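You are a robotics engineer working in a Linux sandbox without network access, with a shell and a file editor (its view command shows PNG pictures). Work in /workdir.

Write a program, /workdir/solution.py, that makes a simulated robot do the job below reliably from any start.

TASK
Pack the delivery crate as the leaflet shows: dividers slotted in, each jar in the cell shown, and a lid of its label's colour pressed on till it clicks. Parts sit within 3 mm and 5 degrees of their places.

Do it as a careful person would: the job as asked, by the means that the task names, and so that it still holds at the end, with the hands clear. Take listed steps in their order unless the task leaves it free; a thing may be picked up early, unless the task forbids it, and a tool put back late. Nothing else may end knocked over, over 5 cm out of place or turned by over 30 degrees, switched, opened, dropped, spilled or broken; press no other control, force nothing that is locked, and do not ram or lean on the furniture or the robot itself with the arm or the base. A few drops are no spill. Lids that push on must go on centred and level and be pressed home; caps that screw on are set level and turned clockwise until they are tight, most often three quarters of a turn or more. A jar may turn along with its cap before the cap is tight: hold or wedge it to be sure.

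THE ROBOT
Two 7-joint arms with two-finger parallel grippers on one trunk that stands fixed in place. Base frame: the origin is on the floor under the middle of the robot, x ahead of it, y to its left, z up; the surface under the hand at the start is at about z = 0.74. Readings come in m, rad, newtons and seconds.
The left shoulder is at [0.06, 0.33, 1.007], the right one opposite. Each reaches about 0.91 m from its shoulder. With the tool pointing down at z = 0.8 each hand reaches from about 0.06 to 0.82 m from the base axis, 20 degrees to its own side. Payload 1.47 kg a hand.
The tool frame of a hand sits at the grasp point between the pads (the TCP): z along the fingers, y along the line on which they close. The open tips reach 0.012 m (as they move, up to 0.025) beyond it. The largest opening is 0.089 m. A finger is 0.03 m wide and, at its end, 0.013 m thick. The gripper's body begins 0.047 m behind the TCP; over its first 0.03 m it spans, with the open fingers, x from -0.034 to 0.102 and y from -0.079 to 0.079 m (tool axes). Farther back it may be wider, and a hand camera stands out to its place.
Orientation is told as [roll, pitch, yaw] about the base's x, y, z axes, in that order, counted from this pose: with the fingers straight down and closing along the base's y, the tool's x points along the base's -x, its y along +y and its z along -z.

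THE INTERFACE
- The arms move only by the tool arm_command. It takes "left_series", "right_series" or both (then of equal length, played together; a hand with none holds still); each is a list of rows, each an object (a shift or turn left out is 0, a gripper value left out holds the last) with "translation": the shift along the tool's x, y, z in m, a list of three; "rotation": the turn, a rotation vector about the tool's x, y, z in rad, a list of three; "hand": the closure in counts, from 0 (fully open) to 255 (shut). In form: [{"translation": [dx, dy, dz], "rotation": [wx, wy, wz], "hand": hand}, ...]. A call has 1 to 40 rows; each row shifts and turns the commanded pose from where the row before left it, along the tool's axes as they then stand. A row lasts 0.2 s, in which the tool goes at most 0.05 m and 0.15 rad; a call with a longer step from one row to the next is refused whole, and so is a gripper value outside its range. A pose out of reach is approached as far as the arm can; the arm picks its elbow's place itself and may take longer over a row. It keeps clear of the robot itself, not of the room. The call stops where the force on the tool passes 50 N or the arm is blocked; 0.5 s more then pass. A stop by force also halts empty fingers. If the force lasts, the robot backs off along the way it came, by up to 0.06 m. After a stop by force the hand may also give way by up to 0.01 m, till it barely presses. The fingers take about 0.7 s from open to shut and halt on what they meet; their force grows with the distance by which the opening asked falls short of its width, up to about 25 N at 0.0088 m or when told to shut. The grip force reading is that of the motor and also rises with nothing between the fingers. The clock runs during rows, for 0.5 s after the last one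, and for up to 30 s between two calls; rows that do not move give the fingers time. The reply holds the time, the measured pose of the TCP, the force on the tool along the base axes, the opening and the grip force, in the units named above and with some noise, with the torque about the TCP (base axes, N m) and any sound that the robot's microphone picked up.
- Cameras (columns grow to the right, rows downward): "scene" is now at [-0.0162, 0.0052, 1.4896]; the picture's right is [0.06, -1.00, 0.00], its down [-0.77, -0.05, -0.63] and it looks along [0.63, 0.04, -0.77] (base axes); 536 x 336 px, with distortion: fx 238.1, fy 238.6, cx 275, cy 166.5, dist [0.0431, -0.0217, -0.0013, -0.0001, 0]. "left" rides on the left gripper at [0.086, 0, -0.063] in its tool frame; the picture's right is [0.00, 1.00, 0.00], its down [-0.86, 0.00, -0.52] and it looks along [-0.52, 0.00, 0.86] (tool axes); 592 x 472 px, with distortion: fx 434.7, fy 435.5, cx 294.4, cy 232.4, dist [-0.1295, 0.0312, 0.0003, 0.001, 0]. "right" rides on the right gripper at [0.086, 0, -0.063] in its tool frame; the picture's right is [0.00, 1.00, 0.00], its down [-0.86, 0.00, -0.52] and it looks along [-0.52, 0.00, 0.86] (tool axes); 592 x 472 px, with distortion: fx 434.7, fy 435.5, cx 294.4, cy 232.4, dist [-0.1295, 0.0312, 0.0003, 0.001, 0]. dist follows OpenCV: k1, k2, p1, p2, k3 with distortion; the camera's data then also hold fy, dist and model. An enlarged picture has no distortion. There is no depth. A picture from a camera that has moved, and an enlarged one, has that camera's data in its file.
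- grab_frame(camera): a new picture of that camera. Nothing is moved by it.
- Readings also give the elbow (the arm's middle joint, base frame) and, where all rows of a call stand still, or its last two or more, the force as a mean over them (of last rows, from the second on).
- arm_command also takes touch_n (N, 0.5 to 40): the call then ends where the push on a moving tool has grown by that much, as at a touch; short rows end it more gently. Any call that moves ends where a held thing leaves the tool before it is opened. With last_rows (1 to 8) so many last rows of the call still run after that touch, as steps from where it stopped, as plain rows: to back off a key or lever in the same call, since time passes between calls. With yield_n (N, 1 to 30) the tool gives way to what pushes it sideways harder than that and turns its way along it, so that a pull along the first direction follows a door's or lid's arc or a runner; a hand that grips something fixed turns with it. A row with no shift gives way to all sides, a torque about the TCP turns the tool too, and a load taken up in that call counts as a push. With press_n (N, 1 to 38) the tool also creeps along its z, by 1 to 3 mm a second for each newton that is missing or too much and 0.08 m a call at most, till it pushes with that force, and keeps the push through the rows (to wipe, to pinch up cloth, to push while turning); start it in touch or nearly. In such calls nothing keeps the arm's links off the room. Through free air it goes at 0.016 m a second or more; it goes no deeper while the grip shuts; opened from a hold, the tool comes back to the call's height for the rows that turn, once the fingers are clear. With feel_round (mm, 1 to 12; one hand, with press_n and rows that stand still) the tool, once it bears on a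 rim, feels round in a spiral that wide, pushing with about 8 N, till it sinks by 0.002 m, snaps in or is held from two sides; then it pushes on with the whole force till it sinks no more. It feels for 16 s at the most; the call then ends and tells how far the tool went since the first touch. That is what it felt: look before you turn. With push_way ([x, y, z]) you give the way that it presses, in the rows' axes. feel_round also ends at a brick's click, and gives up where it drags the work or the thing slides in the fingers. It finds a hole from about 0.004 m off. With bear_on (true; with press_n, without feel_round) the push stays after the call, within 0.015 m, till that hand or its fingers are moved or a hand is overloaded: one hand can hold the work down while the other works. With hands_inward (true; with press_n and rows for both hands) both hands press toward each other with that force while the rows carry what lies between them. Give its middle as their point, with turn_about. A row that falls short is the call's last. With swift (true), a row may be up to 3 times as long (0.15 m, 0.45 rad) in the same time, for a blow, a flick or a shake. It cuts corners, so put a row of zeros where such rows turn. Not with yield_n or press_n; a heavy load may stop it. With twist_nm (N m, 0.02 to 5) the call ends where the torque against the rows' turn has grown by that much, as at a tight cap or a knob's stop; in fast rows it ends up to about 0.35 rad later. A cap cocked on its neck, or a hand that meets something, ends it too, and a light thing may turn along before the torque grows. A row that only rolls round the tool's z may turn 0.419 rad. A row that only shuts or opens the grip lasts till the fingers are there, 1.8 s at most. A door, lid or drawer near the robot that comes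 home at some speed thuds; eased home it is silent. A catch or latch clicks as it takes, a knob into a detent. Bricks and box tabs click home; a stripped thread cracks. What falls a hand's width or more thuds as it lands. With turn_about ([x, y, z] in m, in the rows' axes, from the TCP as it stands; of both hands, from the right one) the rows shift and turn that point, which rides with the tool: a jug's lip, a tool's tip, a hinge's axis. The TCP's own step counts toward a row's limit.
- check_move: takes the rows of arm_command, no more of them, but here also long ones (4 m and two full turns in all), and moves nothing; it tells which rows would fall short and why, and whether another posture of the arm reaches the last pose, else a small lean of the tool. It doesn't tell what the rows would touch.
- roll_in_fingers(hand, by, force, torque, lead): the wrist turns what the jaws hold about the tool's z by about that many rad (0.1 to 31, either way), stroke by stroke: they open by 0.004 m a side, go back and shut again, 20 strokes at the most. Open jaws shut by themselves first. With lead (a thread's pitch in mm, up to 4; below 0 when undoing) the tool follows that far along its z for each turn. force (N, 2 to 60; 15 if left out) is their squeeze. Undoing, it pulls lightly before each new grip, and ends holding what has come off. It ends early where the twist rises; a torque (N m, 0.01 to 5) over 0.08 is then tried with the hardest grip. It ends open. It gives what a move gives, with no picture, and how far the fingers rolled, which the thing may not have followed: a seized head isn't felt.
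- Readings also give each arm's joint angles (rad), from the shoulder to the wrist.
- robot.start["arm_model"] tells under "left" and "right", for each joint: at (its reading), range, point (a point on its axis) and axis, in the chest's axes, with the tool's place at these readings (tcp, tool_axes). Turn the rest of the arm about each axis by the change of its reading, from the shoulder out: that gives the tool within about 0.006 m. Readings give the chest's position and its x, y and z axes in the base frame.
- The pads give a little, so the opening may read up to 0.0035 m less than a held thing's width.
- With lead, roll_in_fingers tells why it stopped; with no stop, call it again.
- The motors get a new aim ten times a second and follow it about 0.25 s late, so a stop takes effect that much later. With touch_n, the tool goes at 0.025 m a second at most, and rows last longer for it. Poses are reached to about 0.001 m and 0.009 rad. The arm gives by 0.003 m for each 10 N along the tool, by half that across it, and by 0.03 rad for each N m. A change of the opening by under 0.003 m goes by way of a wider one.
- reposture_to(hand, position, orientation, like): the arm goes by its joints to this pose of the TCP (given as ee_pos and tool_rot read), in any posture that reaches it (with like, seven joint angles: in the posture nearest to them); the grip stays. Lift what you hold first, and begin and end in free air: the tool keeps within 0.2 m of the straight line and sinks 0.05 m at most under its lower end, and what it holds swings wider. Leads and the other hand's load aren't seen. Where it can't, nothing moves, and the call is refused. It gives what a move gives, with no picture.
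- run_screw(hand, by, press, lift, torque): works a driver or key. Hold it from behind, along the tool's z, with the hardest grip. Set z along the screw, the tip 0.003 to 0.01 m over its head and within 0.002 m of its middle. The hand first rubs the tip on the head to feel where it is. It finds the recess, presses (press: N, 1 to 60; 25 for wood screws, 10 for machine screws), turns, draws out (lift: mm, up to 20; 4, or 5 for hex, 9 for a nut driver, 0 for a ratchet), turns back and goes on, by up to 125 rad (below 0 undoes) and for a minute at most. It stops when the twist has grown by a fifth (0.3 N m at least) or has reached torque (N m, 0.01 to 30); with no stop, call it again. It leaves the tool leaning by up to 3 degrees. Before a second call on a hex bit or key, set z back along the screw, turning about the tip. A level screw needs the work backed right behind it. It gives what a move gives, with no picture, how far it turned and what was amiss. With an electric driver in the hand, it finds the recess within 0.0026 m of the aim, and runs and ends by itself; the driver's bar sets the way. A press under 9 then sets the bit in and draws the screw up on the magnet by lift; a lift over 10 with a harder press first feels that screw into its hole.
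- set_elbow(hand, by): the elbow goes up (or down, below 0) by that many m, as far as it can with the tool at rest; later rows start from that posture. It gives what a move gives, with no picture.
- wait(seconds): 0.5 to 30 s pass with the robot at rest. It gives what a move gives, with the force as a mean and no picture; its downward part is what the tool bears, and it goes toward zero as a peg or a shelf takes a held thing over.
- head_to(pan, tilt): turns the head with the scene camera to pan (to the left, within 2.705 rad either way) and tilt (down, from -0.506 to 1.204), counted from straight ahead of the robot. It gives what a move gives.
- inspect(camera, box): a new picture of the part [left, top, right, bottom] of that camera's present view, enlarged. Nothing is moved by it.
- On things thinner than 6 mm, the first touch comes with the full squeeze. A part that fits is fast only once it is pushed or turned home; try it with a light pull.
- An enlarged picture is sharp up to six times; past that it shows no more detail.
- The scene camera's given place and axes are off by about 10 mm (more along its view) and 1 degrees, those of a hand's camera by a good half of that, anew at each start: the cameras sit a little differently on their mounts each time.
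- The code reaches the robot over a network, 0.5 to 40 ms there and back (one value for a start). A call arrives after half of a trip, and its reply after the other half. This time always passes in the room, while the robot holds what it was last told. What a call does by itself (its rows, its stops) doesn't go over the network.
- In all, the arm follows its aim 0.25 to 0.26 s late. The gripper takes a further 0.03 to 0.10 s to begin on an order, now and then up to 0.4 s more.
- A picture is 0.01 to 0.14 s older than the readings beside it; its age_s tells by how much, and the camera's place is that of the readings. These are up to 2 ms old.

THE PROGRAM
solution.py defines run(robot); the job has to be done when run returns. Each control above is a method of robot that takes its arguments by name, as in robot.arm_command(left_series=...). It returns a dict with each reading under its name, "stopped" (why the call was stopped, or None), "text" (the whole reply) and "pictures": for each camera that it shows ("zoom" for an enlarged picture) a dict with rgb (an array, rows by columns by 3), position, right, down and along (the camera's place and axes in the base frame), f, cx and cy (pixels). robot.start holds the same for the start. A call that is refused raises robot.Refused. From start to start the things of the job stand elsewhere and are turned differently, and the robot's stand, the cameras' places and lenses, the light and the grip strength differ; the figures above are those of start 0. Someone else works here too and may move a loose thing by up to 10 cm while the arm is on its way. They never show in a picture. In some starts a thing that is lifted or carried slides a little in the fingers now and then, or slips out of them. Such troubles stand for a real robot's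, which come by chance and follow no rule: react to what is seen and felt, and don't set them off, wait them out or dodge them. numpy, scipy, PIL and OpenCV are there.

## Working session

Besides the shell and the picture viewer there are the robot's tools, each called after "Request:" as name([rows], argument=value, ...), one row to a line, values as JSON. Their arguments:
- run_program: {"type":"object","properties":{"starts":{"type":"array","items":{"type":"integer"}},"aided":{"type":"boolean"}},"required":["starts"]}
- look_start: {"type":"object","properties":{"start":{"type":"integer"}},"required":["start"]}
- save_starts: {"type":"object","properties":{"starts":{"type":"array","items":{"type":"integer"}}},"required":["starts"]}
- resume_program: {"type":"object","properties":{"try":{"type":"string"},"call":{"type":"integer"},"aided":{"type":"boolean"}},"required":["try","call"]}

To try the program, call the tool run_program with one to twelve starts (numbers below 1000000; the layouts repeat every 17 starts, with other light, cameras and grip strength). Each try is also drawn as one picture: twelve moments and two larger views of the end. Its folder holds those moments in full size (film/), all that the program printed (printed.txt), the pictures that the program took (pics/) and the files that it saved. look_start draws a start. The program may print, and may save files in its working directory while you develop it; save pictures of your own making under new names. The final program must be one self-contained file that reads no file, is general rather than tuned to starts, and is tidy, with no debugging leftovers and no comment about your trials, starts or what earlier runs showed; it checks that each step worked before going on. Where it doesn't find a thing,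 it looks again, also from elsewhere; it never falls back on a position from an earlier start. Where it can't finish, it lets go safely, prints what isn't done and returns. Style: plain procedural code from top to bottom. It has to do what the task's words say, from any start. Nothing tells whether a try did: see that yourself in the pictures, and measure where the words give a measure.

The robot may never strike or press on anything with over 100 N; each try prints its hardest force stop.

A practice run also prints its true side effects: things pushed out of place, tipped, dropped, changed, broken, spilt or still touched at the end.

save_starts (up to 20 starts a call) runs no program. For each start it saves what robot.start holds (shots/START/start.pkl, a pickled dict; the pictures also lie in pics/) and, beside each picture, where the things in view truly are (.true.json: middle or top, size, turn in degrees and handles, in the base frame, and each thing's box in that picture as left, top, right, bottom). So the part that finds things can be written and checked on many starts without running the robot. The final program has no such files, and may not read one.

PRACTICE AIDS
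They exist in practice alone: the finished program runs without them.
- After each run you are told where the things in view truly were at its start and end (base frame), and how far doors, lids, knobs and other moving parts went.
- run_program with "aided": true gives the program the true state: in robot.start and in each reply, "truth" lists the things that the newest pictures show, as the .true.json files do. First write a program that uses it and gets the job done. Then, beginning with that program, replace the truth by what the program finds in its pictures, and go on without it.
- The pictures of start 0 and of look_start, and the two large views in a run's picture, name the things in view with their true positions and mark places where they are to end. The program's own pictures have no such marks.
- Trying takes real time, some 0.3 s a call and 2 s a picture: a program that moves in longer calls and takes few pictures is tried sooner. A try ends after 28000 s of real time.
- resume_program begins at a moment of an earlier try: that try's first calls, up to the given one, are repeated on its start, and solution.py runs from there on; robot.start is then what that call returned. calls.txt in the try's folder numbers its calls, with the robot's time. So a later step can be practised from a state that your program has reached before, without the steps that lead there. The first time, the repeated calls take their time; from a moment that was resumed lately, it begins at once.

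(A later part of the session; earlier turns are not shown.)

```bash
cd /workdir && ls && wc -l src/*.py && cat build.sh && cat src/10_base.py src/20_pictures.py
```

```text
__pycache__
build.sh
dev.py
ds.py
ds2.py
ds3.py
ed.py
kin.py
lg.sh
lib0.py
lo.py
main.py
main_div1.py
main_lid.py
main_old2.py
main_x.py
mont.py
off.py
pics
runs
sh2.py
shots
show.py
solution.py
src
start0
t1.py
t10.py
t11.py
t12.py
t13.py
t14.py
t15.py
t16.py
t17.py
t18.py
t19.py
t2.py
t20.py
t21.py
t22.py
t23.py
t24.py
t25.py
t26.py
t27.py
t28.py
t29.py
t3.py
t30.py
t31.py
t32.py
t4.py
t5.py
t6.py
t7.py
t8.py
t9.py
tmp
  132 src/10_base.py
  130 src/20_pictures.py
  125 src/30_fit.py
  121 src/35_shapes.py
  198 src/40_find.py
  144 src/45_plan.py
  159 src/50_motion.py
  139 src/60_track.py
  116 src/65_survey.py
  242 src/70_steps.py
  118 src/80_run.py
 1624 total
#!/bin/sh
# ./build.sh [extra main]  = dev build;  ./build.sh final = without the dev lines
cd /workdir
if [ "$1" = final ]; then cat src/*.py | grep -v '#dev$' > solution.py; else cat src/*.py dev.py $1 > solution.py; fi
python3 -m py_compile solution.py
"""Pack the delivery crate as its leaflet shows: dividers, then row by row the jars and their lids."""
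import functools
import itertools

import cv2
import numpy as np
from scipy import ndimage, optimize
from scipy.spatial.transform import Rotation

# Sizes in metres. Every part has its origin in the middle of its foot, x along its length and z up.
TABLE = 0.74
TRAY_L, TRAY_W, TRAY_H, TRAY_FLOOR = 0.33, 0.27, 0.014, 0.004
CRATE_L, CRATE_W, CRATE_H, CRATE_FLOOR = 0.292, 0.152, 0.038, 0.008
WALL, LINER, LINER_H, SLOT, PITCH = 0.005, 0.004, 0.036, 0.0076, 0.070
LONG, SHORT, THICK, HIGH, NOTCH = 0.280, 0.140, 0.006, 0.042, 0.0215
RACK_FLOOR, RACK_PITCH, RAIL_ASIDE, RAIL_H = 0.006, 0.036, 0.045, 0.014
JAR_R, JAR_H, BAND_LOW, BAND_HIGH, RIM_R, RIM_Z = 0.026, 0.078, 0.0305, 0.0605, 0.0226, 0.0762
LID_R, LID_H, LID_SEAT = 0.0275, 0.014, 0.067
LEAFLET_W, LEAFLET_H, LEAFLET_LEAN = 0.42, 0.297, 0.51
PLAN_ASIDE, PLAN_UP, PLAN_PITCH = 0.101, 0.042, 0.032

RISE = 0.11  # at this height over the table a thing is clear of the tops of all others
ROOM = 0.008  # a hand that keeps this far from other things is well clear of them
ON_TABLE = [0.003, 0.003, 1e-5, 1e-5, 1e-5, 0.02]  # how freely a fit may shift and turn a thing that stands on the table
CAMERA_AT, CAMERA_TIP = np.array([0.0862, 0.0, -0.063]), 0.5431  # a hand camera's place in its tool frame
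ELBOW_UP = [-0.67, -0.59, 0.0, 2.34, 0.0, 1.4, -2.24]  # a parked arm's joints, far from their limits

COLOURS = ("red", "yellow", "green", "blue")
SIDE = {"left": 1.0, "right": -1.0}
SHOULDER = {hand: np.array([0.06, side * 0.33, 1.007]) for hand, side in SIDE.items()}
OTHER = {"left": "right", "right": "left"}
DOWN = np.diag([-1.0, 1.0, -1.0])
UP = np.array([0.0, 0.0, 1.0])
DEG = np.pi / 180

# What the program knows: the last readings, the cameras' mounting errors and the things' poses.
known = {}


class Trouble(Exception):
    """A step did not work out."""


# ---------------------------------------------------------------- poses

def rot(vector):
    return cv2.Rodrigues(np.asarray(vector, float))[0]


def rotvec(matrix):
    return Rotation.from_matrix(matrix).as_rotvec()


def frame(place=(0, 0, 0), axes=np.eye(3)):
    pose = np.eye(4)
    pose[:3, :3], pose[:3, 3] = axes, place
    return pose


def flat(x, y, z, yaw=0.0):
    return frame((x, y, z), rot(UP * yaw))


def nudge(six):
    return frame(six[:3], rot(six[3:6]))


def shifted(pose, by):
    return frame(by) @ pose


def apply(pose, points):
    return np.asarray(points, float) @ pose[:3, :3].T + pose[:3, 3]


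def inverse(pose):
    return np.linalg.inv(pose)


def yaw_of(pose):
    return np.arctan2(pose[1, 0], pose[0, 0])


def tilt_of(pose):
    return np.arccos(np.clip(pose[2, 2], -1, 1))


def wrap(angle, period=2 * np.pi):
    return (angle + period / 2) % period - period / 2


def heading(angle):
    return np.array([np.cos(angle), np.sin(angle), 0.0])


def unit(vectors):
    return vectors / np.maximum(np.linalg.norm(vectors, axis=-1, keepdims=True), 1e-12)


def upright(pose):
    return flat(*pose[:3, 3], yaw_of(pose))


def level_grid(low, high, cell, z):
    """The points of a level grid between two corners, by row and column."""
    return np.stack(np.meshgrid(np.arange(low[0], high[0], cell), np.arange(low[1], high[1], cell), [z]), -1)[:, :, 0]


def apart(a, b):
    """The level distance between two poses."""
    return np.linalg.norm(a[:2, 3] - b[:2, 3])


def box(pose, low, high):
    """A box between two corners given in a pose's axes, as its middle's pose and half sizes."""
    low, high = np.array(low, float), np.array(high, float)
    return pose @ frame((low + high) / 2), np.abs(high - low) / 2


def beam(a, b, half):
    """A square box from one point to another."""
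    along = unit(b - a)
    aside = unit(np.cross(along, (0.01, 0.02, 1)))
    return frame((a + b) / 2, np.c_[along, aside, np.cross(along, aside)]), np.array([np.linalg.norm(b - a) / 2 + half, half, half])


def points_in(boxes, step):
    """Points that fill the boxes to their corners."""
    grids = [np.meshgrid(*[np.linspace(-h, h, int(2 * h / step) + 2) for h in half]) for _, half in boxes]
    return np.vstack([apply(pose, np.reshape(grid, (3, -1)).T) for (pose, _), grid in zip(boxes, grids)])


# ---------------------------------------------------------------- pictures

def make_view(picture, camera, reading):
    """A picture with its camera's data and the hands' poses at that moment."""
    u, _, vt = np.linalg.svd(np.array([picture["right"], picture["down"], picture["along"]]).T)
    view = {"camera": camera, "pose": frame(picture["position"], u @ vt),
            "rgb": cv2.GaussianBlur((picture["rgb"].astype(np.float32) / 255) ** 2, (0, 0), 0.7),
            "focal": np.array([picture["f"], picture.get("fy", picture["f"])]),
            "centre": np.array([picture["cx"], picture["cy"]]),
            "dist": np.array(picture.get("dist", np.zeros(5)), float),
            "tools": {hand: tool_in(reading, hand) for hand in SIDE},
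            "widths": {hand: reading[hand + "_width"] for hand in SIDE},
            "elbows": {hand: np.array(reading[hand + "_elbow"]) for hand in SIDE}}
    if camera in SIDE:
        # A hand camera's data are finer than the tool's readings, and tell those readings' offset.
        tool = view["pose"] @ inverse(frame(CAMERA_AT, rot((0, -CAMERA_TIP, 0)) @ rot(UP * np.pi / 2)))
        read = view["tools"][camera]
        known["offset"][camera] += 0.3 * np.r_[tool[:3, 3] - read[:3, 3], rotvec(tool[:3, :3] @ read[:3, :3].T)]
        view["tools"][camera] = tool
    return view


def tool_in(reading, hand):
    offset = known["offset"][hand]
    axes = rot(offset[3:]) @ Rotation.from_euler("xyz", reading[hand + "_tool_rot"]).as_matrix() @ DOWN
    return frame(reading[hand + "_ee_pos"] + offset[:3], axes)


def eye_of(view, mount=None):
    """The camera's pose, with its mounting error taken out."""
    return view["pose"] @ nudge(known["mount"][view["camera"]] if mount is None else mount)


def project(view, points, eye=None):
    q = apply(inverse(eye_of(view) if eye is None else eye), points)
    depth = np.maximum(q[..., 2], 1e-4)
    x, y = q[..., 0] / depth, q[..., 1] / depth
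    k1, k2, p1, p2, _ = view["dist"]
    r = np.minimum(x * x + y * y, 2.0)
    gain = 1 + k1 * r + k2 * r * r
    bent = np.stack([x * gain + 2 * p1 * x * y + p2 * (r + 2 * x * x),
                     y * gain + 2 * p2 * x * y + p1 * (r + 2 * y * y)], -1)
    return bent * view["focal"] + view["centre"]


def on_level(view, pixels, z):
    """Where the pixels' rays meet the level z."""
    lens = np.array([[view["focal"][0], 0, view["centre"][0]], [0, view["focal"][1], view["centre"][1]], [0, 0, 1]])
    plain = cv2.undistortPoints(np.asarray(pixels, float).reshape(-1, 1, 2), lens, view["dist"]).reshape(-1, 2)
    eye = eye_of(view)
    rays = np.c_[plain, np.ones(len(plain))] @ eye[:3, :3].T
    return eye[:3, 3] + rays * ((z - eye[2, 3]) / np.minimum(rays[:, 2], -1e-3))[:, None]


def in_picture(view, pixels, margin=3):
    rows, columns = view["rgb"].shape[:2]
    return ((pixels > margin) & (pixels < np.array([columns, rows]) - 1 - margin)).all(-1)


def sample(image, pixels):
    """The image's values at pixels given as an array of any shape."""
    spots = [pixels[..., 1], pixels[..., 0]]
    if image.ndim == 2:
        return ndimage.map_coordinates(image, spots, order=1, mode="nearest")
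    return np.stack([sample(image[..., k], pixels) for k in range(image.shape[2])], -1)


def hidden(points, eye, boxes):
    """Which points lie behind one of the boxes, seen from the eye's place."""
    behind = np.zeros(len(points), bool)
    for pose, half in boxes:
        start = apply(inverse(pose), points)
        way = apply(inverse(pose), eye) - start
        way[np.abs(way) < 1e-9] = 1e-9
        a, b = (-half - start) / way, (half - start) / way
        behind |= np.maximum(np.minimum(a, b).max(1), 0) < np.minimum(np.maximum(a, b).min(1), 1)
    return behind


def finger_reach(width):
    """How far the finger tips stand beyond the TCP at an opening."""
    return np.interp(width, [0, 0.025, 0.05, 0.07, 0.089], [0.025, 0.025, 0.0225, 0.0185, 0.012])


def hand_boxes(tool, width, grow=0.0, shut=None):
    """Body, camera, wrist, plug, fingers and knuckles of a hand, with the room that they sweep in shutting to a width."""
    shut = width if shut is None else shut
    tip, g = finger_reach(shut), np.full(3, grow)
    parts = [((-0.038, -0.079, -0.15), (0.038, 0.079, -0.047)), ((0.03, -0.045, -0.11), (0.105, 0.045, -0.047)),
             ((-0.055, -0.055, -0.29), (0.055, 0.055, -0.15)), ((-0.062, -0.03, -0.16), (-0.03, 0.03, -0.1))]
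    for s in (-1, 1):
        parts.append(((-0.015, s * shut / 2, tip - 0.04), (0.015, s * (width / 2 + 0.013), tip)))
        parts.append(((-0.018, s * shut / 2, -0.06), (0.018, s * (width / 2 + 0.034), tip - 0.04)))
    return [box(tool, np.minimum(a, b) - g, np.maximum(a, b) + g) for a, b in parts]


def hands_in(view):
    """The boxes of the hands and arms that may cover something in a view."""
    boxes = []
    for hand in SIDE:
        tool, elbow = view["tools"][hand], view["elbows"][hand]
        parts = hand_boxes(tool, view["widths"][hand], 0.0015)
        arm = [beam(SHOULDER[hand], elbow, 0.07), beam(elbow, apply(tool, (0, 0, -0.27)), 0.06)]
        boxes += parts[4:] if hand == view["camera"] else parts + arm
    return boxes


def channel(view, name):
    """An image in which the named kind of thing stands out. Its brightness is linear where edges must be exact."""
    if name not in view:
        light = view["rgb"].sum(-1) + 0.01
        r, g, b = np.moveaxis(np.sqrt(view["rgb"]), -1, 0)
        if name == "light":
            image = cv2.GaussianBlur(light, (0, 0), 3)
        elif name == "wood":
            image = 0.5 * light
        elif name == "any":
            image = view["rgb"] * np.array([0.8, 1.0, 1.4], np.float32)
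        elif name == "glass":
            levels = np.log(view["rgb"] + 0.006)
            image = 0.15 * levels.mean(-1) - 0.3 * levels.std(-1)
        elif name == "board":
            image = np.clip(np.minimum(r - g - 1.1 * (g - b), 3.5 * (g - b) - (r - g)) / (r + g + b + 0.08) * 14, 0, 1)
        else:
            image = {"red": 1.12 * r - g - 0.8 * np.abs(g - b), "yellow": 1.12 * np.minimum(g, r) - b - 0.5 * (r - g).clip(0),
                     "green": 1.12 * g - np.maximum(r, b), "blue": 1.12 * b - np.maximum(r, g)}[name] / np.sqrt(np.median(light))
        view[name] = image
    return view[name]
```

```bash
cd /workdir && cat src/30_fit.py src/35_shapes.py
```

```text
# ---------------------------------------------------------------- fitting shapes to the edges in pictures
# A shape gives, for an eye's place in its own axes, the edge points that it shows, their
# tangents and the way into the face that they bound.

def line(a, b, inward, step=0.004, trim=0.001):
    a, b = np.array(a, float), np.array(b, float)
    length = np.linalg.norm(b - a)
    count = max(1, int(length / step))
    along = trim + (np.arange(count) + 0.5) / count * (length - 2 * trim)
    return np.c_[a + np.outer(along, unit(b - a)), np.tile(unit(b - a), (count, 1)), np.tile(inward, (count, 1))]


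def edge_points(view, shape, pose, eye, blockers):
    """The shape's edge points that the view shows, with their pixels and inward normals."""
    edges = shape(apply(inverse(pose), eye[:3, 3]))
    points = apply(pose, edges[:, :3])
    pixels = project(view, points, eye)
    keep = in_picture(view, pixels)
    keep[keep] = ~hidden(points[keep], eye[:3, 3], hands_in(view) + list(blockers))
    edges, pixels = edges[keep], pixels[keep]
    along = project(view, apply(pose, edges[:, :3] + 1e-4 * edges[:, 3:6]), eye) - pixels
    inward = project(view, apply(pose, edges[:, :3] + 1e-4 * edges[:, 6:9]), eye) - pixels
    normals = unit(along)[:, ::-1] * [1, -1]
    normals *= np.where((normals * inward).sum(1) < 0, -1, 1)[:, None]
    return edges[:, :3], pixels, normals


def rise(image, pixels, normals, gap):
    """How much the image rises along the normals; of an image with several layers, how much it changes."""
    change = sample(image, pixels + gap * normals) - sample(image, pixels - gap * normals)
    return change if image.ndim == 2 else np.linalg.norm(change, axis=-1)


def full_rise(view, name, pixels):
    """The rise that makes a clear edge at these pixels."""
    return 0.15 * sample(channel(view, "light"), pixels) if name in ("wood", "any") else np.full(pixels.shape[:-1], 0.05)


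def nearest_edges(view, name, pixels, normals, reach):
    """For each point, the offset along its normal to the best edge within reach, and how clear that edge is."""
    offsets = np.arange(-reach - 1, reach + 1.01, 0.5)
    spots = pixels[:, None] + offsets[:, None] * normals[:, None]
    across = normals[:, None, ::-1] * [1, -1]
    profile = sum(rise(channel(view, name), spots + k * across, normals[:, None], 0.7) for k in (-1, 0, 1)) / 3
    peak = (profile[:, 1:-1] >= profile[:, :-2]) & (profile[:, 1:-1] > profile[:, 2:])
    merit = np.where(peak, profile[:, 1:-1], 0) * np.exp(-0.5 * (offsets[1:-1] / (0.7 * reach)) ** 2)
    best, rows = merit.argmax(1) + 1, np.arange(len(pixels))
    a, b, c = profile[rows, best - 1], profile[rows, best], profile[rows, best + 1]
    fine = np.clip(0.5 * (a - c) / np.minimum(a - 2 * b + c, -1e-9), -0.5, 0.5)
    clear = np.clip(3 * b / full_rise(view, name, pixels) - 0.2, 0, 1)
    return offsets[best] + 0.5 * fine, np.where(merit.max(1) > 0, clear, 0)


def fit(sights, spread, reaches=(4, 2, 1.5), start=None):
    """Finds the numbers that lay shapes on the pictures' edges.

    A sight is (view, channel name, shape, place, blockers); place(numbers) gives the shape's and
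    the camera's pose. spread tells how far from zero each number may be expected. Returns the
    numbers and, for each sight, the share of its points that lie on an edge.
    """
    spread = np.array(spread, float)
    x = np.zeros(len(spread)) if start is None else np.array(start, float)
    for reach in reaches:
        found = []
        for view, name, shape, place, blockers in sights:
            points, pixels, normals = edge_points(view, shape, *place(x), blockers)
            offsets, clear = nearest_edges(view, name, pixels, normals, reach)
            found.append((points, pixels + offsets[:, None] * normals, normals, clear))

        def misses(numbers):
            parts = []
            for (view, _, _, place, _), (points, goals, normals, _) in zip(sights, found):
                pose, eye = place(numbers)
                parts.append(((project(view, apply(pose, points), eye) - goals) * normals).sum(1))
            return np.concatenate(parts)

        strength = np.concatenate([entry[3] for entry in found])
        miss = misses(x)
        change = np.array([(misses(x + step) - miss) / 1e-3 for step in np.diag(spread * 1e-3)]).T
        move = np.zeros(len(x))
        for scale in np.geomspace(reach, max(0.4, reach / 4), 6):
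            weight = strength / (1 + ((miss + change @ move) / scale) ** 2) / 2
            move = np.linalg.solve(change.T @ (change * weight[:, None]) + np.eye(len(x)),
                                   -change.T @ (weight * miss) - x / spread)
        x = x + move * spread
    good = (np.abs(misses(x)) < 1.0) & (strength > 0.1)
    ends = np.cumsum([len(entry[0]) for entry in found])[:-1]
    return x, [part.sum() / max(len(part), 12) for part in np.split(good, ends)]


def match_scores(views, name, shape, pose, candidates, blockers=(), gap=1.5):
    """For poses near a given one, how much the shape's edges stand out in the views, from 0 to 1."""
    candidates, total, count = np.array(candidates), 0, 0
    for view in views:
        eye = eye_of(view)
        points, _, normals = edge_points(view, shape, pose, eye, blockers)
        every = len(points) // 120 + 1
        points, normals = points[::every], normals[::every]
        pixels = project(view, np.einsum("kij,nj->kni", candidates[:, :3, :3], points) + candidates[:, None, :3, 3], eye)
        clear = np.tanh(rise(channel(view, name), pixels, normals, gap) / full_rise(view, name, pixels) / 1.5)
        total, count = total + (clear * in_picture(view, pixels)).sum(1), count + len(points)
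    return total / max(count, 12)


def best_match(views, name, shape, pose, candidates, blockers=(), gap=1.5):
    """Of a pose and others near it, the one whose edges stand out most in the views."""
    candidates = [pose] + list(candidates)
    return candidates[match_scores(views, name, shape, pose, candidates, blockers, gap).argmax()]


def around(pose, far, step, turns=(0,)):
    """Poses on a level grid around a pose."""
    grid = np.arange(-far, far + step / 2, step)
    turned = [pose @ flat(0, 0, 0, turn) for turn in turns]
    return [shifted(one, (x, y, 0)) for one in turned for x in grid for y in grid]


def refit(views, name, shape, pose, spread, blockers=(), reaches=(4, 2, 1.5)):
    """A standing thing's pose, fitted in its own axes to the views, and each view's share of edge points."""
    eyes = [eye_of(view) for view in views]
    x, shares = fit([(view, name, shape, lambda x, eye=eye: (pose @ nudge(x), eye), blockers)
                     for view, eye in zip(views, eyes)], spread, reaches)
    return pose @ nudge(x), shares


# ---------------------------------------------------------------- the parts' shapes

def crate_boxes(pose, shrink=0.0):
    """The four walls with their liners."""
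    a, b, boxes = CRATE_L / 2 - shrink, CRATE_W / 2 - shrink, []
    deep, top = WALL + LINER - 2 * shrink, (LINER_H - shrink if shrink else CRATE_H)
    for s in (-1, 1):
        boxes += [box(pose, (-a, s * b, 0), (a, s * (b - deep), top)), box(pose, (s * a, -b, 0), (s * (a - deep), b, top))]
    return boxes


def crate_shape(eye):
    """The rim's outer edge, the liners' inner edge and the sides of the slots."""
    bevel = 0.00025
    a, b, rim = CRATE_L / 2 - bevel, CRATE_W / 2 - bevel, CRATE_H - bevel
    c, d = CRATE_L / 2 - WALL - LINER + bevel, CRATE_W / 2 - WALL - LINER + bevel
    top, gap, low = LINER_H - bevel, SLOT / 2 + bevel, CRATE_FLOOR + 0.006
    edges = []
    for s in (-1, 1):
        edges += [line((-a, s * b, rim), (a, s * b, rim), (0, -s, 0)), line((s * a, -b, rim), (s * a, b, rim), (-s, 0, 0), 0.003)]
        edges += [line((k * PITCH + gap, s * d, top), ((k + 1) * PITCH - gap, s * d, top), (0, s, 0)) for k in range(-2, 2)]
        for t in (-1, 1):
            edges.append(line((s * c, t * gap, top), (s * c, t * d, top), (s, 0, 0), 0.003))
            if s * eye[0] < c - 0.03:
                edges.append(line((s * c, t * gap, low), (s * c, t * gap, top), (0, t, 0), 0.003))
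            if s * eye[1] < d - 0.03:
                edges += [line((k * PITCH + t * gap, s * d, low), (k * PITCH + t * gap, s * d, top), (t, 0, 0), 0.003)
                          for k in (-1, 0, 1)]
    edges = np.vstack(edges)
    return edges[~hidden(edges[:, :3], eye, crate_boxes(np.eye(4), 0.0006))]


def tray_shape(_):
    """The straight parts of the rim's outer edge."""
    a, b, corner = TRAY_L / 2, TRAY_W / 2, 0.02
    return np.vstack([edge for s in (-1, 1) for edge in (
        line((-a, s * b, TRAY_H), (a, s * b, TRAY_H), (0, -s, 0), trim=corner),
        line((s * a, -b, TRAY_H), (s * a, b, TRAY_H), (-s, 0, 0), trim=corner))])


def rack_boxes(pose):
    """The rack's plate and its two rails, from the pose of the long divider in it."""
    near, far = -0.015, 3 * RACK_PITCH + 0.015
    rails = [box(pose, (s * RAIL_ASIDE - 0.005, near, 0), (s * RAIL_ASIDE + 0.005, far, RAIL_H)) for s in (-1, 1)]
    return rails + [box(pose, (-0.075, near, -RACK_FLOOR), (0.075, far, 0))]


def divider_pieces(length):
    """A divider as rectangles (x from, x to, z from, z to): the long one is notched from above, a short one from below."""
    notches, (low, high) = ((-PITCH, 0, PITCH), (0, HIGH - NOTCH)) if length == LONG else ((0,), (NOTCH, HIGH))
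    cuts = [-length / 2] + [x + s * SLOT / 2 for x in notches for s in (-1, 1)] + [length / 2]
    return [(a, b, low, high) if k % 2 else (a, b, 0, HIGH) for k, (a, b) in enumerate(zip(cuts, cuts[1:]))]


def divider_boxes(length, pose, shrink=0.0):
    return [box(pose, (a + shrink, -THICK / 2 + shrink, low + shrink), (b - shrink, THICK / 2 - shrink, high - shrink))
            for a, b, low, high in divider_pieces(length)]


def divider_shape(length):
    pieces, bevel = divider_pieces(length), 0.0001
    side, edges = THICK / 2 - bevel, []
    for k, (a, b, low, high) in enumerate(pieces):
        for s in (-1, 1):
            edges += [line((a, s * side, z), (b, s * side, z), (0, -s, way), 0.003)
                      for z, way in ((low + bevel, 1), (high - bevel, -1))]
        if k % 2 == 0:
            for x, way, near in ((a + bevel, 1, k - 1), (b - bevel, -1, k + 1)):
                bottom, top = (0, HIGH) if near in (-1, len(pieces)) else (HIGH - NOTCH, HIGH) if length == LONG else (0, NOTCH)
                edges += [line((x, s * side, bottom), (x, s * side, top), (way, -s, 0), 0.002) for s in (-1, 1)]
                edges += [line((x, -side, z), (x, side, z), (way, 0, up), 0.0011)
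                          for z, up in ((bevel, 1), (HIGH - bevel, -1)) if bottom <= z <= top]
    edges, solid = np.vstack(edges), divider_boxes(length, np.eye(4), 0.0003)
    return lambda eye: edges[~hidden(edges[:, :3], eye, solid)]


def arc(radius, z, start, stop, inward_r, inward_z, count):
    angles = np.linspace(start, stop, count)
    out = np.stack([np.cos(angles), np.sin(angles), 0 * angles], 1)
    return np.c_[radius * out + z * UP, np.cross(UP, out), inward_r * out + inward_z * UP]


def flanks(radius, low, high, facing, half):
    return [line(radius * heading(facing + s * half) + low * UP, radius * heading(facing + s * half) + high * UP,
                 -heading(facing + s * half), 0.002) for s in (-1, 1)]


def lid_shape(eye):
    """The outline of a lid, from whichever side."""
    facing, half = np.arctan2(eye[1], eye[0]), np.arccos(min(1, LID_R / max(np.hypot(eye[0], eye[1]), 1e-6)))
    bevel, way = 0.0004, 1 if eye[2] > LID_H / 2 else -1
    near, far = (LID_H / 2 + s * way * (LID_H / 2 - bevel) for s in (1, -1))
    edges = [arc(LID_R - bevel, near, facing + half, facing + 2 * np.pi - half, -1, -way, int(70 - 22 * half))]
    if half > 0.3:
        edges += [arc(LID_R - bevel, far, facing - half, facing + half, -1, way, int(22 * half))]
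    return np.vstack(edges + (flanks(LID_R, 0.001, LID_H - 0.001, facing, half) if half > 1.0 else []))


def band_shape(eye):
    """The upper and lower edge of a jar's label."""
    facing, half = np.arctan2(eye[1], eye[0]), np.arccos(min(0.9, JAR_R / max(np.hypot(eye[0], eye[1]), 1e-6)))
    return np.vstack([arc(JAR_R, z, facing - 0.85 * half, facing + 0.85 * half, 0, way, 40) for z, way in ((BAND_LOW, 1), (BAND_HIGH, -1))])


def jar_shape(eye):
    """The edges of a jar's pale glass: at its label and on both sides of its rim."""
    label = band_shape(eye) * [1, 1, 1, 1, 1, 1, -1, -1, -1]
    return np.vstack([label] + [arc(RIM_R + s * 0.0011, RIM_Z, 0, 2 * np.pi, -s, 0, 48) for s in (-1, 1)])


ROUND = {"jar": {"shape": band_shape, "radius": JAR_R, "high": JAR_H, "seen": (BAND_LOW + BAND_HIGH) / 2},
         "lid": {"shape": lid_shape, "radius": LID_R, "high": LID_H, "seen": LID_H / 2}}


def round_boxes(kind, pose, shrink=0.0):
    """A jar or lid as boxes that together come close to its round outline."""
    radius, high = ROUND[kind]["radius"] - shrink, ROUND[kind]["high"]
    return [box(pose @ flat(0, 0, 0, k * np.pi / 4), (-radius, -0.414 * radius, 0), (radius, 0.414 * radius, high))
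            for k in range(4)]
```

```bash
cd /workdir && cat src/40_find.py
```

```text
# ---------------------------------------------------------------- finding things

def best_overlay(image, grid, yaws, pattern, z):
    """The level pose at which a pattern, a function of a thing's own x and y, agrees best with an image of a grid."""
    cell = grid[0, 1, 0] - grid[0, 0, 0]
    u, v = np.meshgrid(*[np.arange(-85, 86) * cell] * 2)
    best = (-np.inf, None)
    for yaw in yaws * DEG:
        kernel = pattern(u * np.cos(yaw) + v * np.sin(yaw), v * np.cos(yaw) - u * np.sin(yaw)).astype(np.float32)
        score = cv2.filter2D(image, -1, kernel, borderType=cv2.BORDER_CONSTANT)
        row, column = np.unravel_index(score.argmax(), score.shape)
        if score.max() > best[0]:
            best = (score.max(), flat(*grid[row, column, :2], z, yaw))
    return best[1]


def find_crate(view):
    """The crate's pose up to half a turn, from its bright rim, and the share of its edges that fit."""
    def rim(x, y):
        return np.abs(np.minimum(CRATE_L / 2 - np.abs(x), CRATE_W / 2 - np.abs(y)) - 0.0035) < 0.0035

    grid = level_grid((0.2, -0.5), (0.95, 0.5), 0.002, TABLE + CRATE_H)
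    pixels = project(view, grid)
    warm = sample(view["rgb"][..., 0] - view["rgb"][..., 2], pixels).clip(0)
    ridge = np.tanh(4 * (warm / (cv2.GaussianBlur(warm, (0, 0), 4) + 0.3 * warm.mean()) - 0.8)) * in_picture(view, pixels)
    pose = best_overlay(ridge - cv2.GaussianBlur(ridge, (0, 0), 5), grid, np.arange(-180, 0, 2), rim, TABLE)
    pose = best_match([view], "wood", crate_shape, pose, around(pose, 0.006, 0.0015, np.arange(-2, 2.1, 1) * DEG))
    pose, shares = refit([view], "wood", crate_shape, pose, [0.01, 0.01, 0.01, 0.02, 0.02, 0.03])
    return flat(pose[0, 3], pose[1, 3], TABLE, yaw_of(pose)), shares[0]


def find_tray(view, hand):
    """The pose of the pale tray on a hand's side, and the share of its edges that fit."""
    def border(x, y):
        depth = np.minimum(TRAY_L / 2 - np.abs(x), TRAY_W / 2 - np.abs(y))
        return np.sign(depth) * (np.abs(depth) < 0.015)

    grid = level_grid((0.2, min(0, SIDE[hand] * 0.7)), (0.95, max(0, SIDE[hand] * 0.7)), 0.003, TABLE + TRAY_H)
    pixels = project(view, grid)
    red, _, blue = np.moveaxis(sample(view["rgb"], pixels), -1, 0)
    pale = np.tanh(blue / np.percentile(blue, 80)) * np.clip(blue / (red + 0.01), 0, 0.7) * in_picture(view, pixels)
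    pose = best_overlay(pale, grid, np.arange(-30, 31, 1.5), border, TABLE)
    pose, shares = refit([view], "glass", tray_shape, pose, ON_TABLE, reaches=(6, 4, 2, 1.5))
    return pose, shares[0]


def match_crate(view, crate, far):
    """The crate's pose as one uncalibrated view shows it, and the share of its edges that fit."""
    rough = best_match([view], "wood", crate_shape, crate, around(crate, far, 0.003, np.arange(-3, 3.1, 1.5) * DEG), gap=2.5)
    sight, tries = unit(view["pose"][:3, 3] - rough[:3, 3]), []
    for nearer in np.linspace(-1, 1, 9) * (0.052 if view["camera"] == "scene" else 0.024):
        pose = shifted(rough, nearer * sight)
        pose = best_match([view], "wood", crate_shape, pose, around(pose, 0.008, 0.001, (-0.7 * DEG, 0, 0.7 * DEG)), gap=1.2)
        pose, shares = refit([view], "wood", crate_shape, pose, [0.005, 0.005, 0.005, 0.012, 0.012, 0.02], reaches=(4, 3, 2, 1.5))
        tries.append((pose, shares[0]))
    return max(tries, key=lambda one: one[1])


def calibrate(views, crate):
    """Fits the crate's pose and the cameras' mounting errors together; returns the pose and each view's share."""
    cameras = sorted({view["camera"] for view in views})
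    spread = [0.02, 0.02, 0.00005, 0.05]
    for camera in cameras:
        spread += [0.008, 0.008, 0.02] + [0.012] * 3 if camera == "scene" else [0.005, 0.005, 0.01] + [0.008] * 3

    def placed(view):
        at = 4 + 6 * cameras.index(view["camera"])
        return lambda x: (shifted(crate, x[:3]) @ flat(0, 0, 0, x[3]), eye_of(view, x[at:at + 6]))

    # Each view is first matched by itself; the common start is what agrees best with them all.
    marks = np.array([(x * CRATE_L / 2, y * CRATE_W / 2, CRATE_H) for x in (-1, 0, 1) for y in (-1, 1)])
    goals = []
    for view in views:
        pose, share = match_crate(view, crate, 0.036)
        if share > 0.75:
            goals.append((view, project(view, apply(pose, marks))))

    def misses(x):
        parts = [(project(view, apply(placed(view)(x)[0], marks), placed(view)(x)[1]) - goal).ravel() for view, goal in goals]
        return np.concatenate(parts + [0.5 * x / spread])

    start = optimize.least_squares(misses, np.zeros(len(spread)), x_scale=spread, loss="soft_l1").x
    x, shares = fit([(view, "wood", crate_shape, placed(view), ()) for view in views], spread, (3, 2, 1.5), start)
    for k, camera in enumerate(cameras):
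        known["mount"][camera] = x[4 + 6 * k:10 + 6 * k]
    return placed(views[0])(x)[0], shares


def dots_on_front(views, crate):
    """How red the two dots are on the crate's side at -y, in the view that shows them best."""
    spots = apply(crate, [(s * 0.086 + x, -CRATE_W / 2, 0.019) for s in (-1, 1) for x in (-0.004, 0, 0.004)])
    best = 0.0
    for view in views:
        pixels, eye = project(view, spots), eye_of(view)[:3, 3]
        seen = in_picture(view, pixels) & ~hidden(spots, eye, hands_in(view))
        if seen.any() and unit(eye - crate[:3, 3] + CRATE_W / 2 * crate[:3, 1]) @ crate[:3, 1] < -0.1:
            best = max(best, sample(channel(view, "red"), pixels[seen]).mean())
    return best


def rack_places(rack):
    """The dividers' kinds and poses in the rack, from the long one's pose."""
    return [("short divider" if k else "long divider", rack @ frame((0, k * RACK_PITCH, 0))) for k in range(4)]


def rack_shape(eye):
    places, edges = rack_places(np.eye(4)), []
    for kind, pose in places:
        part = KINDS[kind]["shape"](eye - pose[:3, 3])
        part[:, :3] += pose[:3, 3]
        others = [one for other, at in places if at is not pose for one in divider_boxes(KINDS[other]["length"], at)]
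        edges.append(part[(part[:, 2] > 0.016) & ~hidden(part[:, :3], eye, others)])
    return np.vstack(edges)


def find_rack(view):
    """The long divider's pose in the full rack and the share of the dividers' edges that fit."""
    def outline(x, y):
        depth = np.maximum(np.minimum(LONG / 2 - np.abs(x), np.minimum(y + 0.02, 0.012 - y)),
                           np.minimum(SHORT / 2 - np.abs(x), np.minimum(y, 3 * RACK_PITCH + 0.012 - y)))
        return (depth > 0) - 0.7 * ((depth <= 0) & (depth > -0.012))

    grid = level_grid((0.3, -0.5), (1.0, 0.5), 0.003, TABLE + RACK_FLOOR + HIGH - 0.01)
    pixels = project(view, grid)
    board = sample(channel(view, "board"), pixels) * in_picture(view, pixels)
    pose = best_overlay(board, grid, np.arange(-135, -44, 3), outline, TABLE + RACK_FLOOR)
    pose = best_match([view], "any", rack_shape, pose, around(pose, 0.012, 0.0015, np.arange(-3, 3.1, 1) * DEG), gap=1.0)
    pose, shares = refit([view], "any", rack_shape, pose, [0.005, 0.005, 0.001, 0.003, 0.003, 0.02], reaches=(2, 1.5, 1.5))
    return pose, shares[0]


def round_scores(view, kind, places, blockers):
    """How well the outline of a standing jar or lid shows at each place, by colour."""
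    eye = eye_of(view)
    middles = places + UP * ROUND[kind]["seen"]
    way = eye[:3, 3] - middles
    seen = in_picture(view, project(view, middles), 12)
    seen[seen] = ~hidden(middles[seen], eye[:3, 3], hands_in(view) + list(blockers))
    if kind == "jar":
        seen &= np.hypot(way[:, 0], way[:, 1]) > 0.25 * way[:, 2] + JAR_R
    edges = ROUND[kind]["shape"](np.array([0.15, 0, 0.2]))[::3]
    pairs = np.stack([edges[:, :3] + side * 0.0035 * edges[:, 6:9] for side in (1, -1)])
    facing = unit(way[seen] * (1, 1, 0))[:, None, None]
    pixels = project(view, places[seen, None, None] + pairs[..., :1] * facing + pairs[..., 1:2] * np.cross(UP, facing) + pairs[..., 2:] * UP)
    scores = np.zeros((len(COLOURS), len(places)))
    for row, colour in zip(scores, COLOURS):
        inside, outside = np.moveaxis(sample(channel(view, colour), pixels), 1, 0)
        clear = np.tanh(np.minimum(inside - outside, 3 * inside - 0.06) / (0.04 + 0.5 * inside.clip(0)))
        row[seen] = np.sort(clear, 1)[:, :int(0.7 * len(edges))].mean(1)
    return scores


def find_round(views, kind, z, blockers):
    """The jars or lids that the views show standing at a level, as (score, colour, pose), clearest first."""
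    grid = level_grid((0.33, -0.7), (1.03, 0.7), 0.003, z)
    maps = np.max([round_scores(view, kind, grid.reshape(-1, 3), blockers) for view in views], 0).reshape(-1, *grid.shape[:2])
    found = []
    for colour, row, column in np.argwhere((maps == ndimage.maximum_filter(maps, (1, 9, 9))) & (maps > 0.35)):
        found.append((maps[colour, row, column], COLOURS[colour], frame(grid[row, column])))
    kept = []
    for entry in sorted(found, key=lambda entry: -entry[0]):
        if all(apart(entry[2], other[2]) > 0.045 for other in kept):
            kept.append(entry)
    return kept


def find_plan(view):
    """The colours of the leaflet's eight discs, back row first and from the left, and the leaflet's pose; or None."""
    discs = []
    for colour, level in zip(COLOURS, (0.25, 0.21, 0.11, 0.11)):
        mask = cv2.morphologyEx((channel(view, colour) > level).astype(np.uint8), cv2.MORPH_OPEN, np.ones((3, 3)))
        _, _, stats, middles = cv2.connectedComponentsWithStats(mask)
        discs += [(area, colour, middle) for (_, _, wide, high, area), middle in zip(stats[1:], middles[1:])
                  if area > 30 and 0.6 < area / (wide * high) < 0.92 and 0.6 < wide / high < 1.7]
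    discs = sorted(discs, key=lambda disc: -disc[0])[:24]
    middles, areas = np.array([disc[2] for disc in discs]), np.array([disc[0] for disc in discs])
    lattice = np.array([(column, row) for row in range(2) for column in range(4)], float)
    for a, b, c in itertools.permutations(range(len(discs)), 3):
        along, down = (middles[b] - middles[a]) / 3, middles[c] - middles[a]
        pitch = np.linalg.norm(along)
        if along[0] < 0.8 * pitch or down[1] < 0.5 * pitch or np.linalg.norm(down) > 1.3 * pitch:
            continue
        gaps = np.linalg.norm((middles[a] + lattice @ [along, down])[:, None] - middles, axis=2)
        chosen = gaps.argmin(1)
        if gaps.min(1).max() < 0.2 * pitch and areas[chosen].min() > max(0.6 * areas[chosen].max(), 0.25 * pitch ** 2):
            return [discs[k][1] for k in chosen], leaflet_at(view, middles[chosen])
    return None


def leaflet_at(view, discs):
    """The leaflet's pose, with z up its leaning sheet, from the pixels of its plan's discs."""
    rows = [on_level(view, pixels, TABLE + 0.002 + (PLAN_UP + up * PLAN_PITCH) * np.cos(LEAFLET_LEAN))
            for pixels, up in ((discs[:4], 0.5), (discs[4:], -0.5))]
    along = sum(row[3] - row[0] for row in rows)
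    axes = rot(UP * np.arctan2(along[1], along[0])) @ rot((-LEAFLET_LEAN, 0, 0))
    return frame(np.mean(rows, (0, 1)), axes) @ frame((-PLAN_ASIDE, 0, -PLAN_UP))
```

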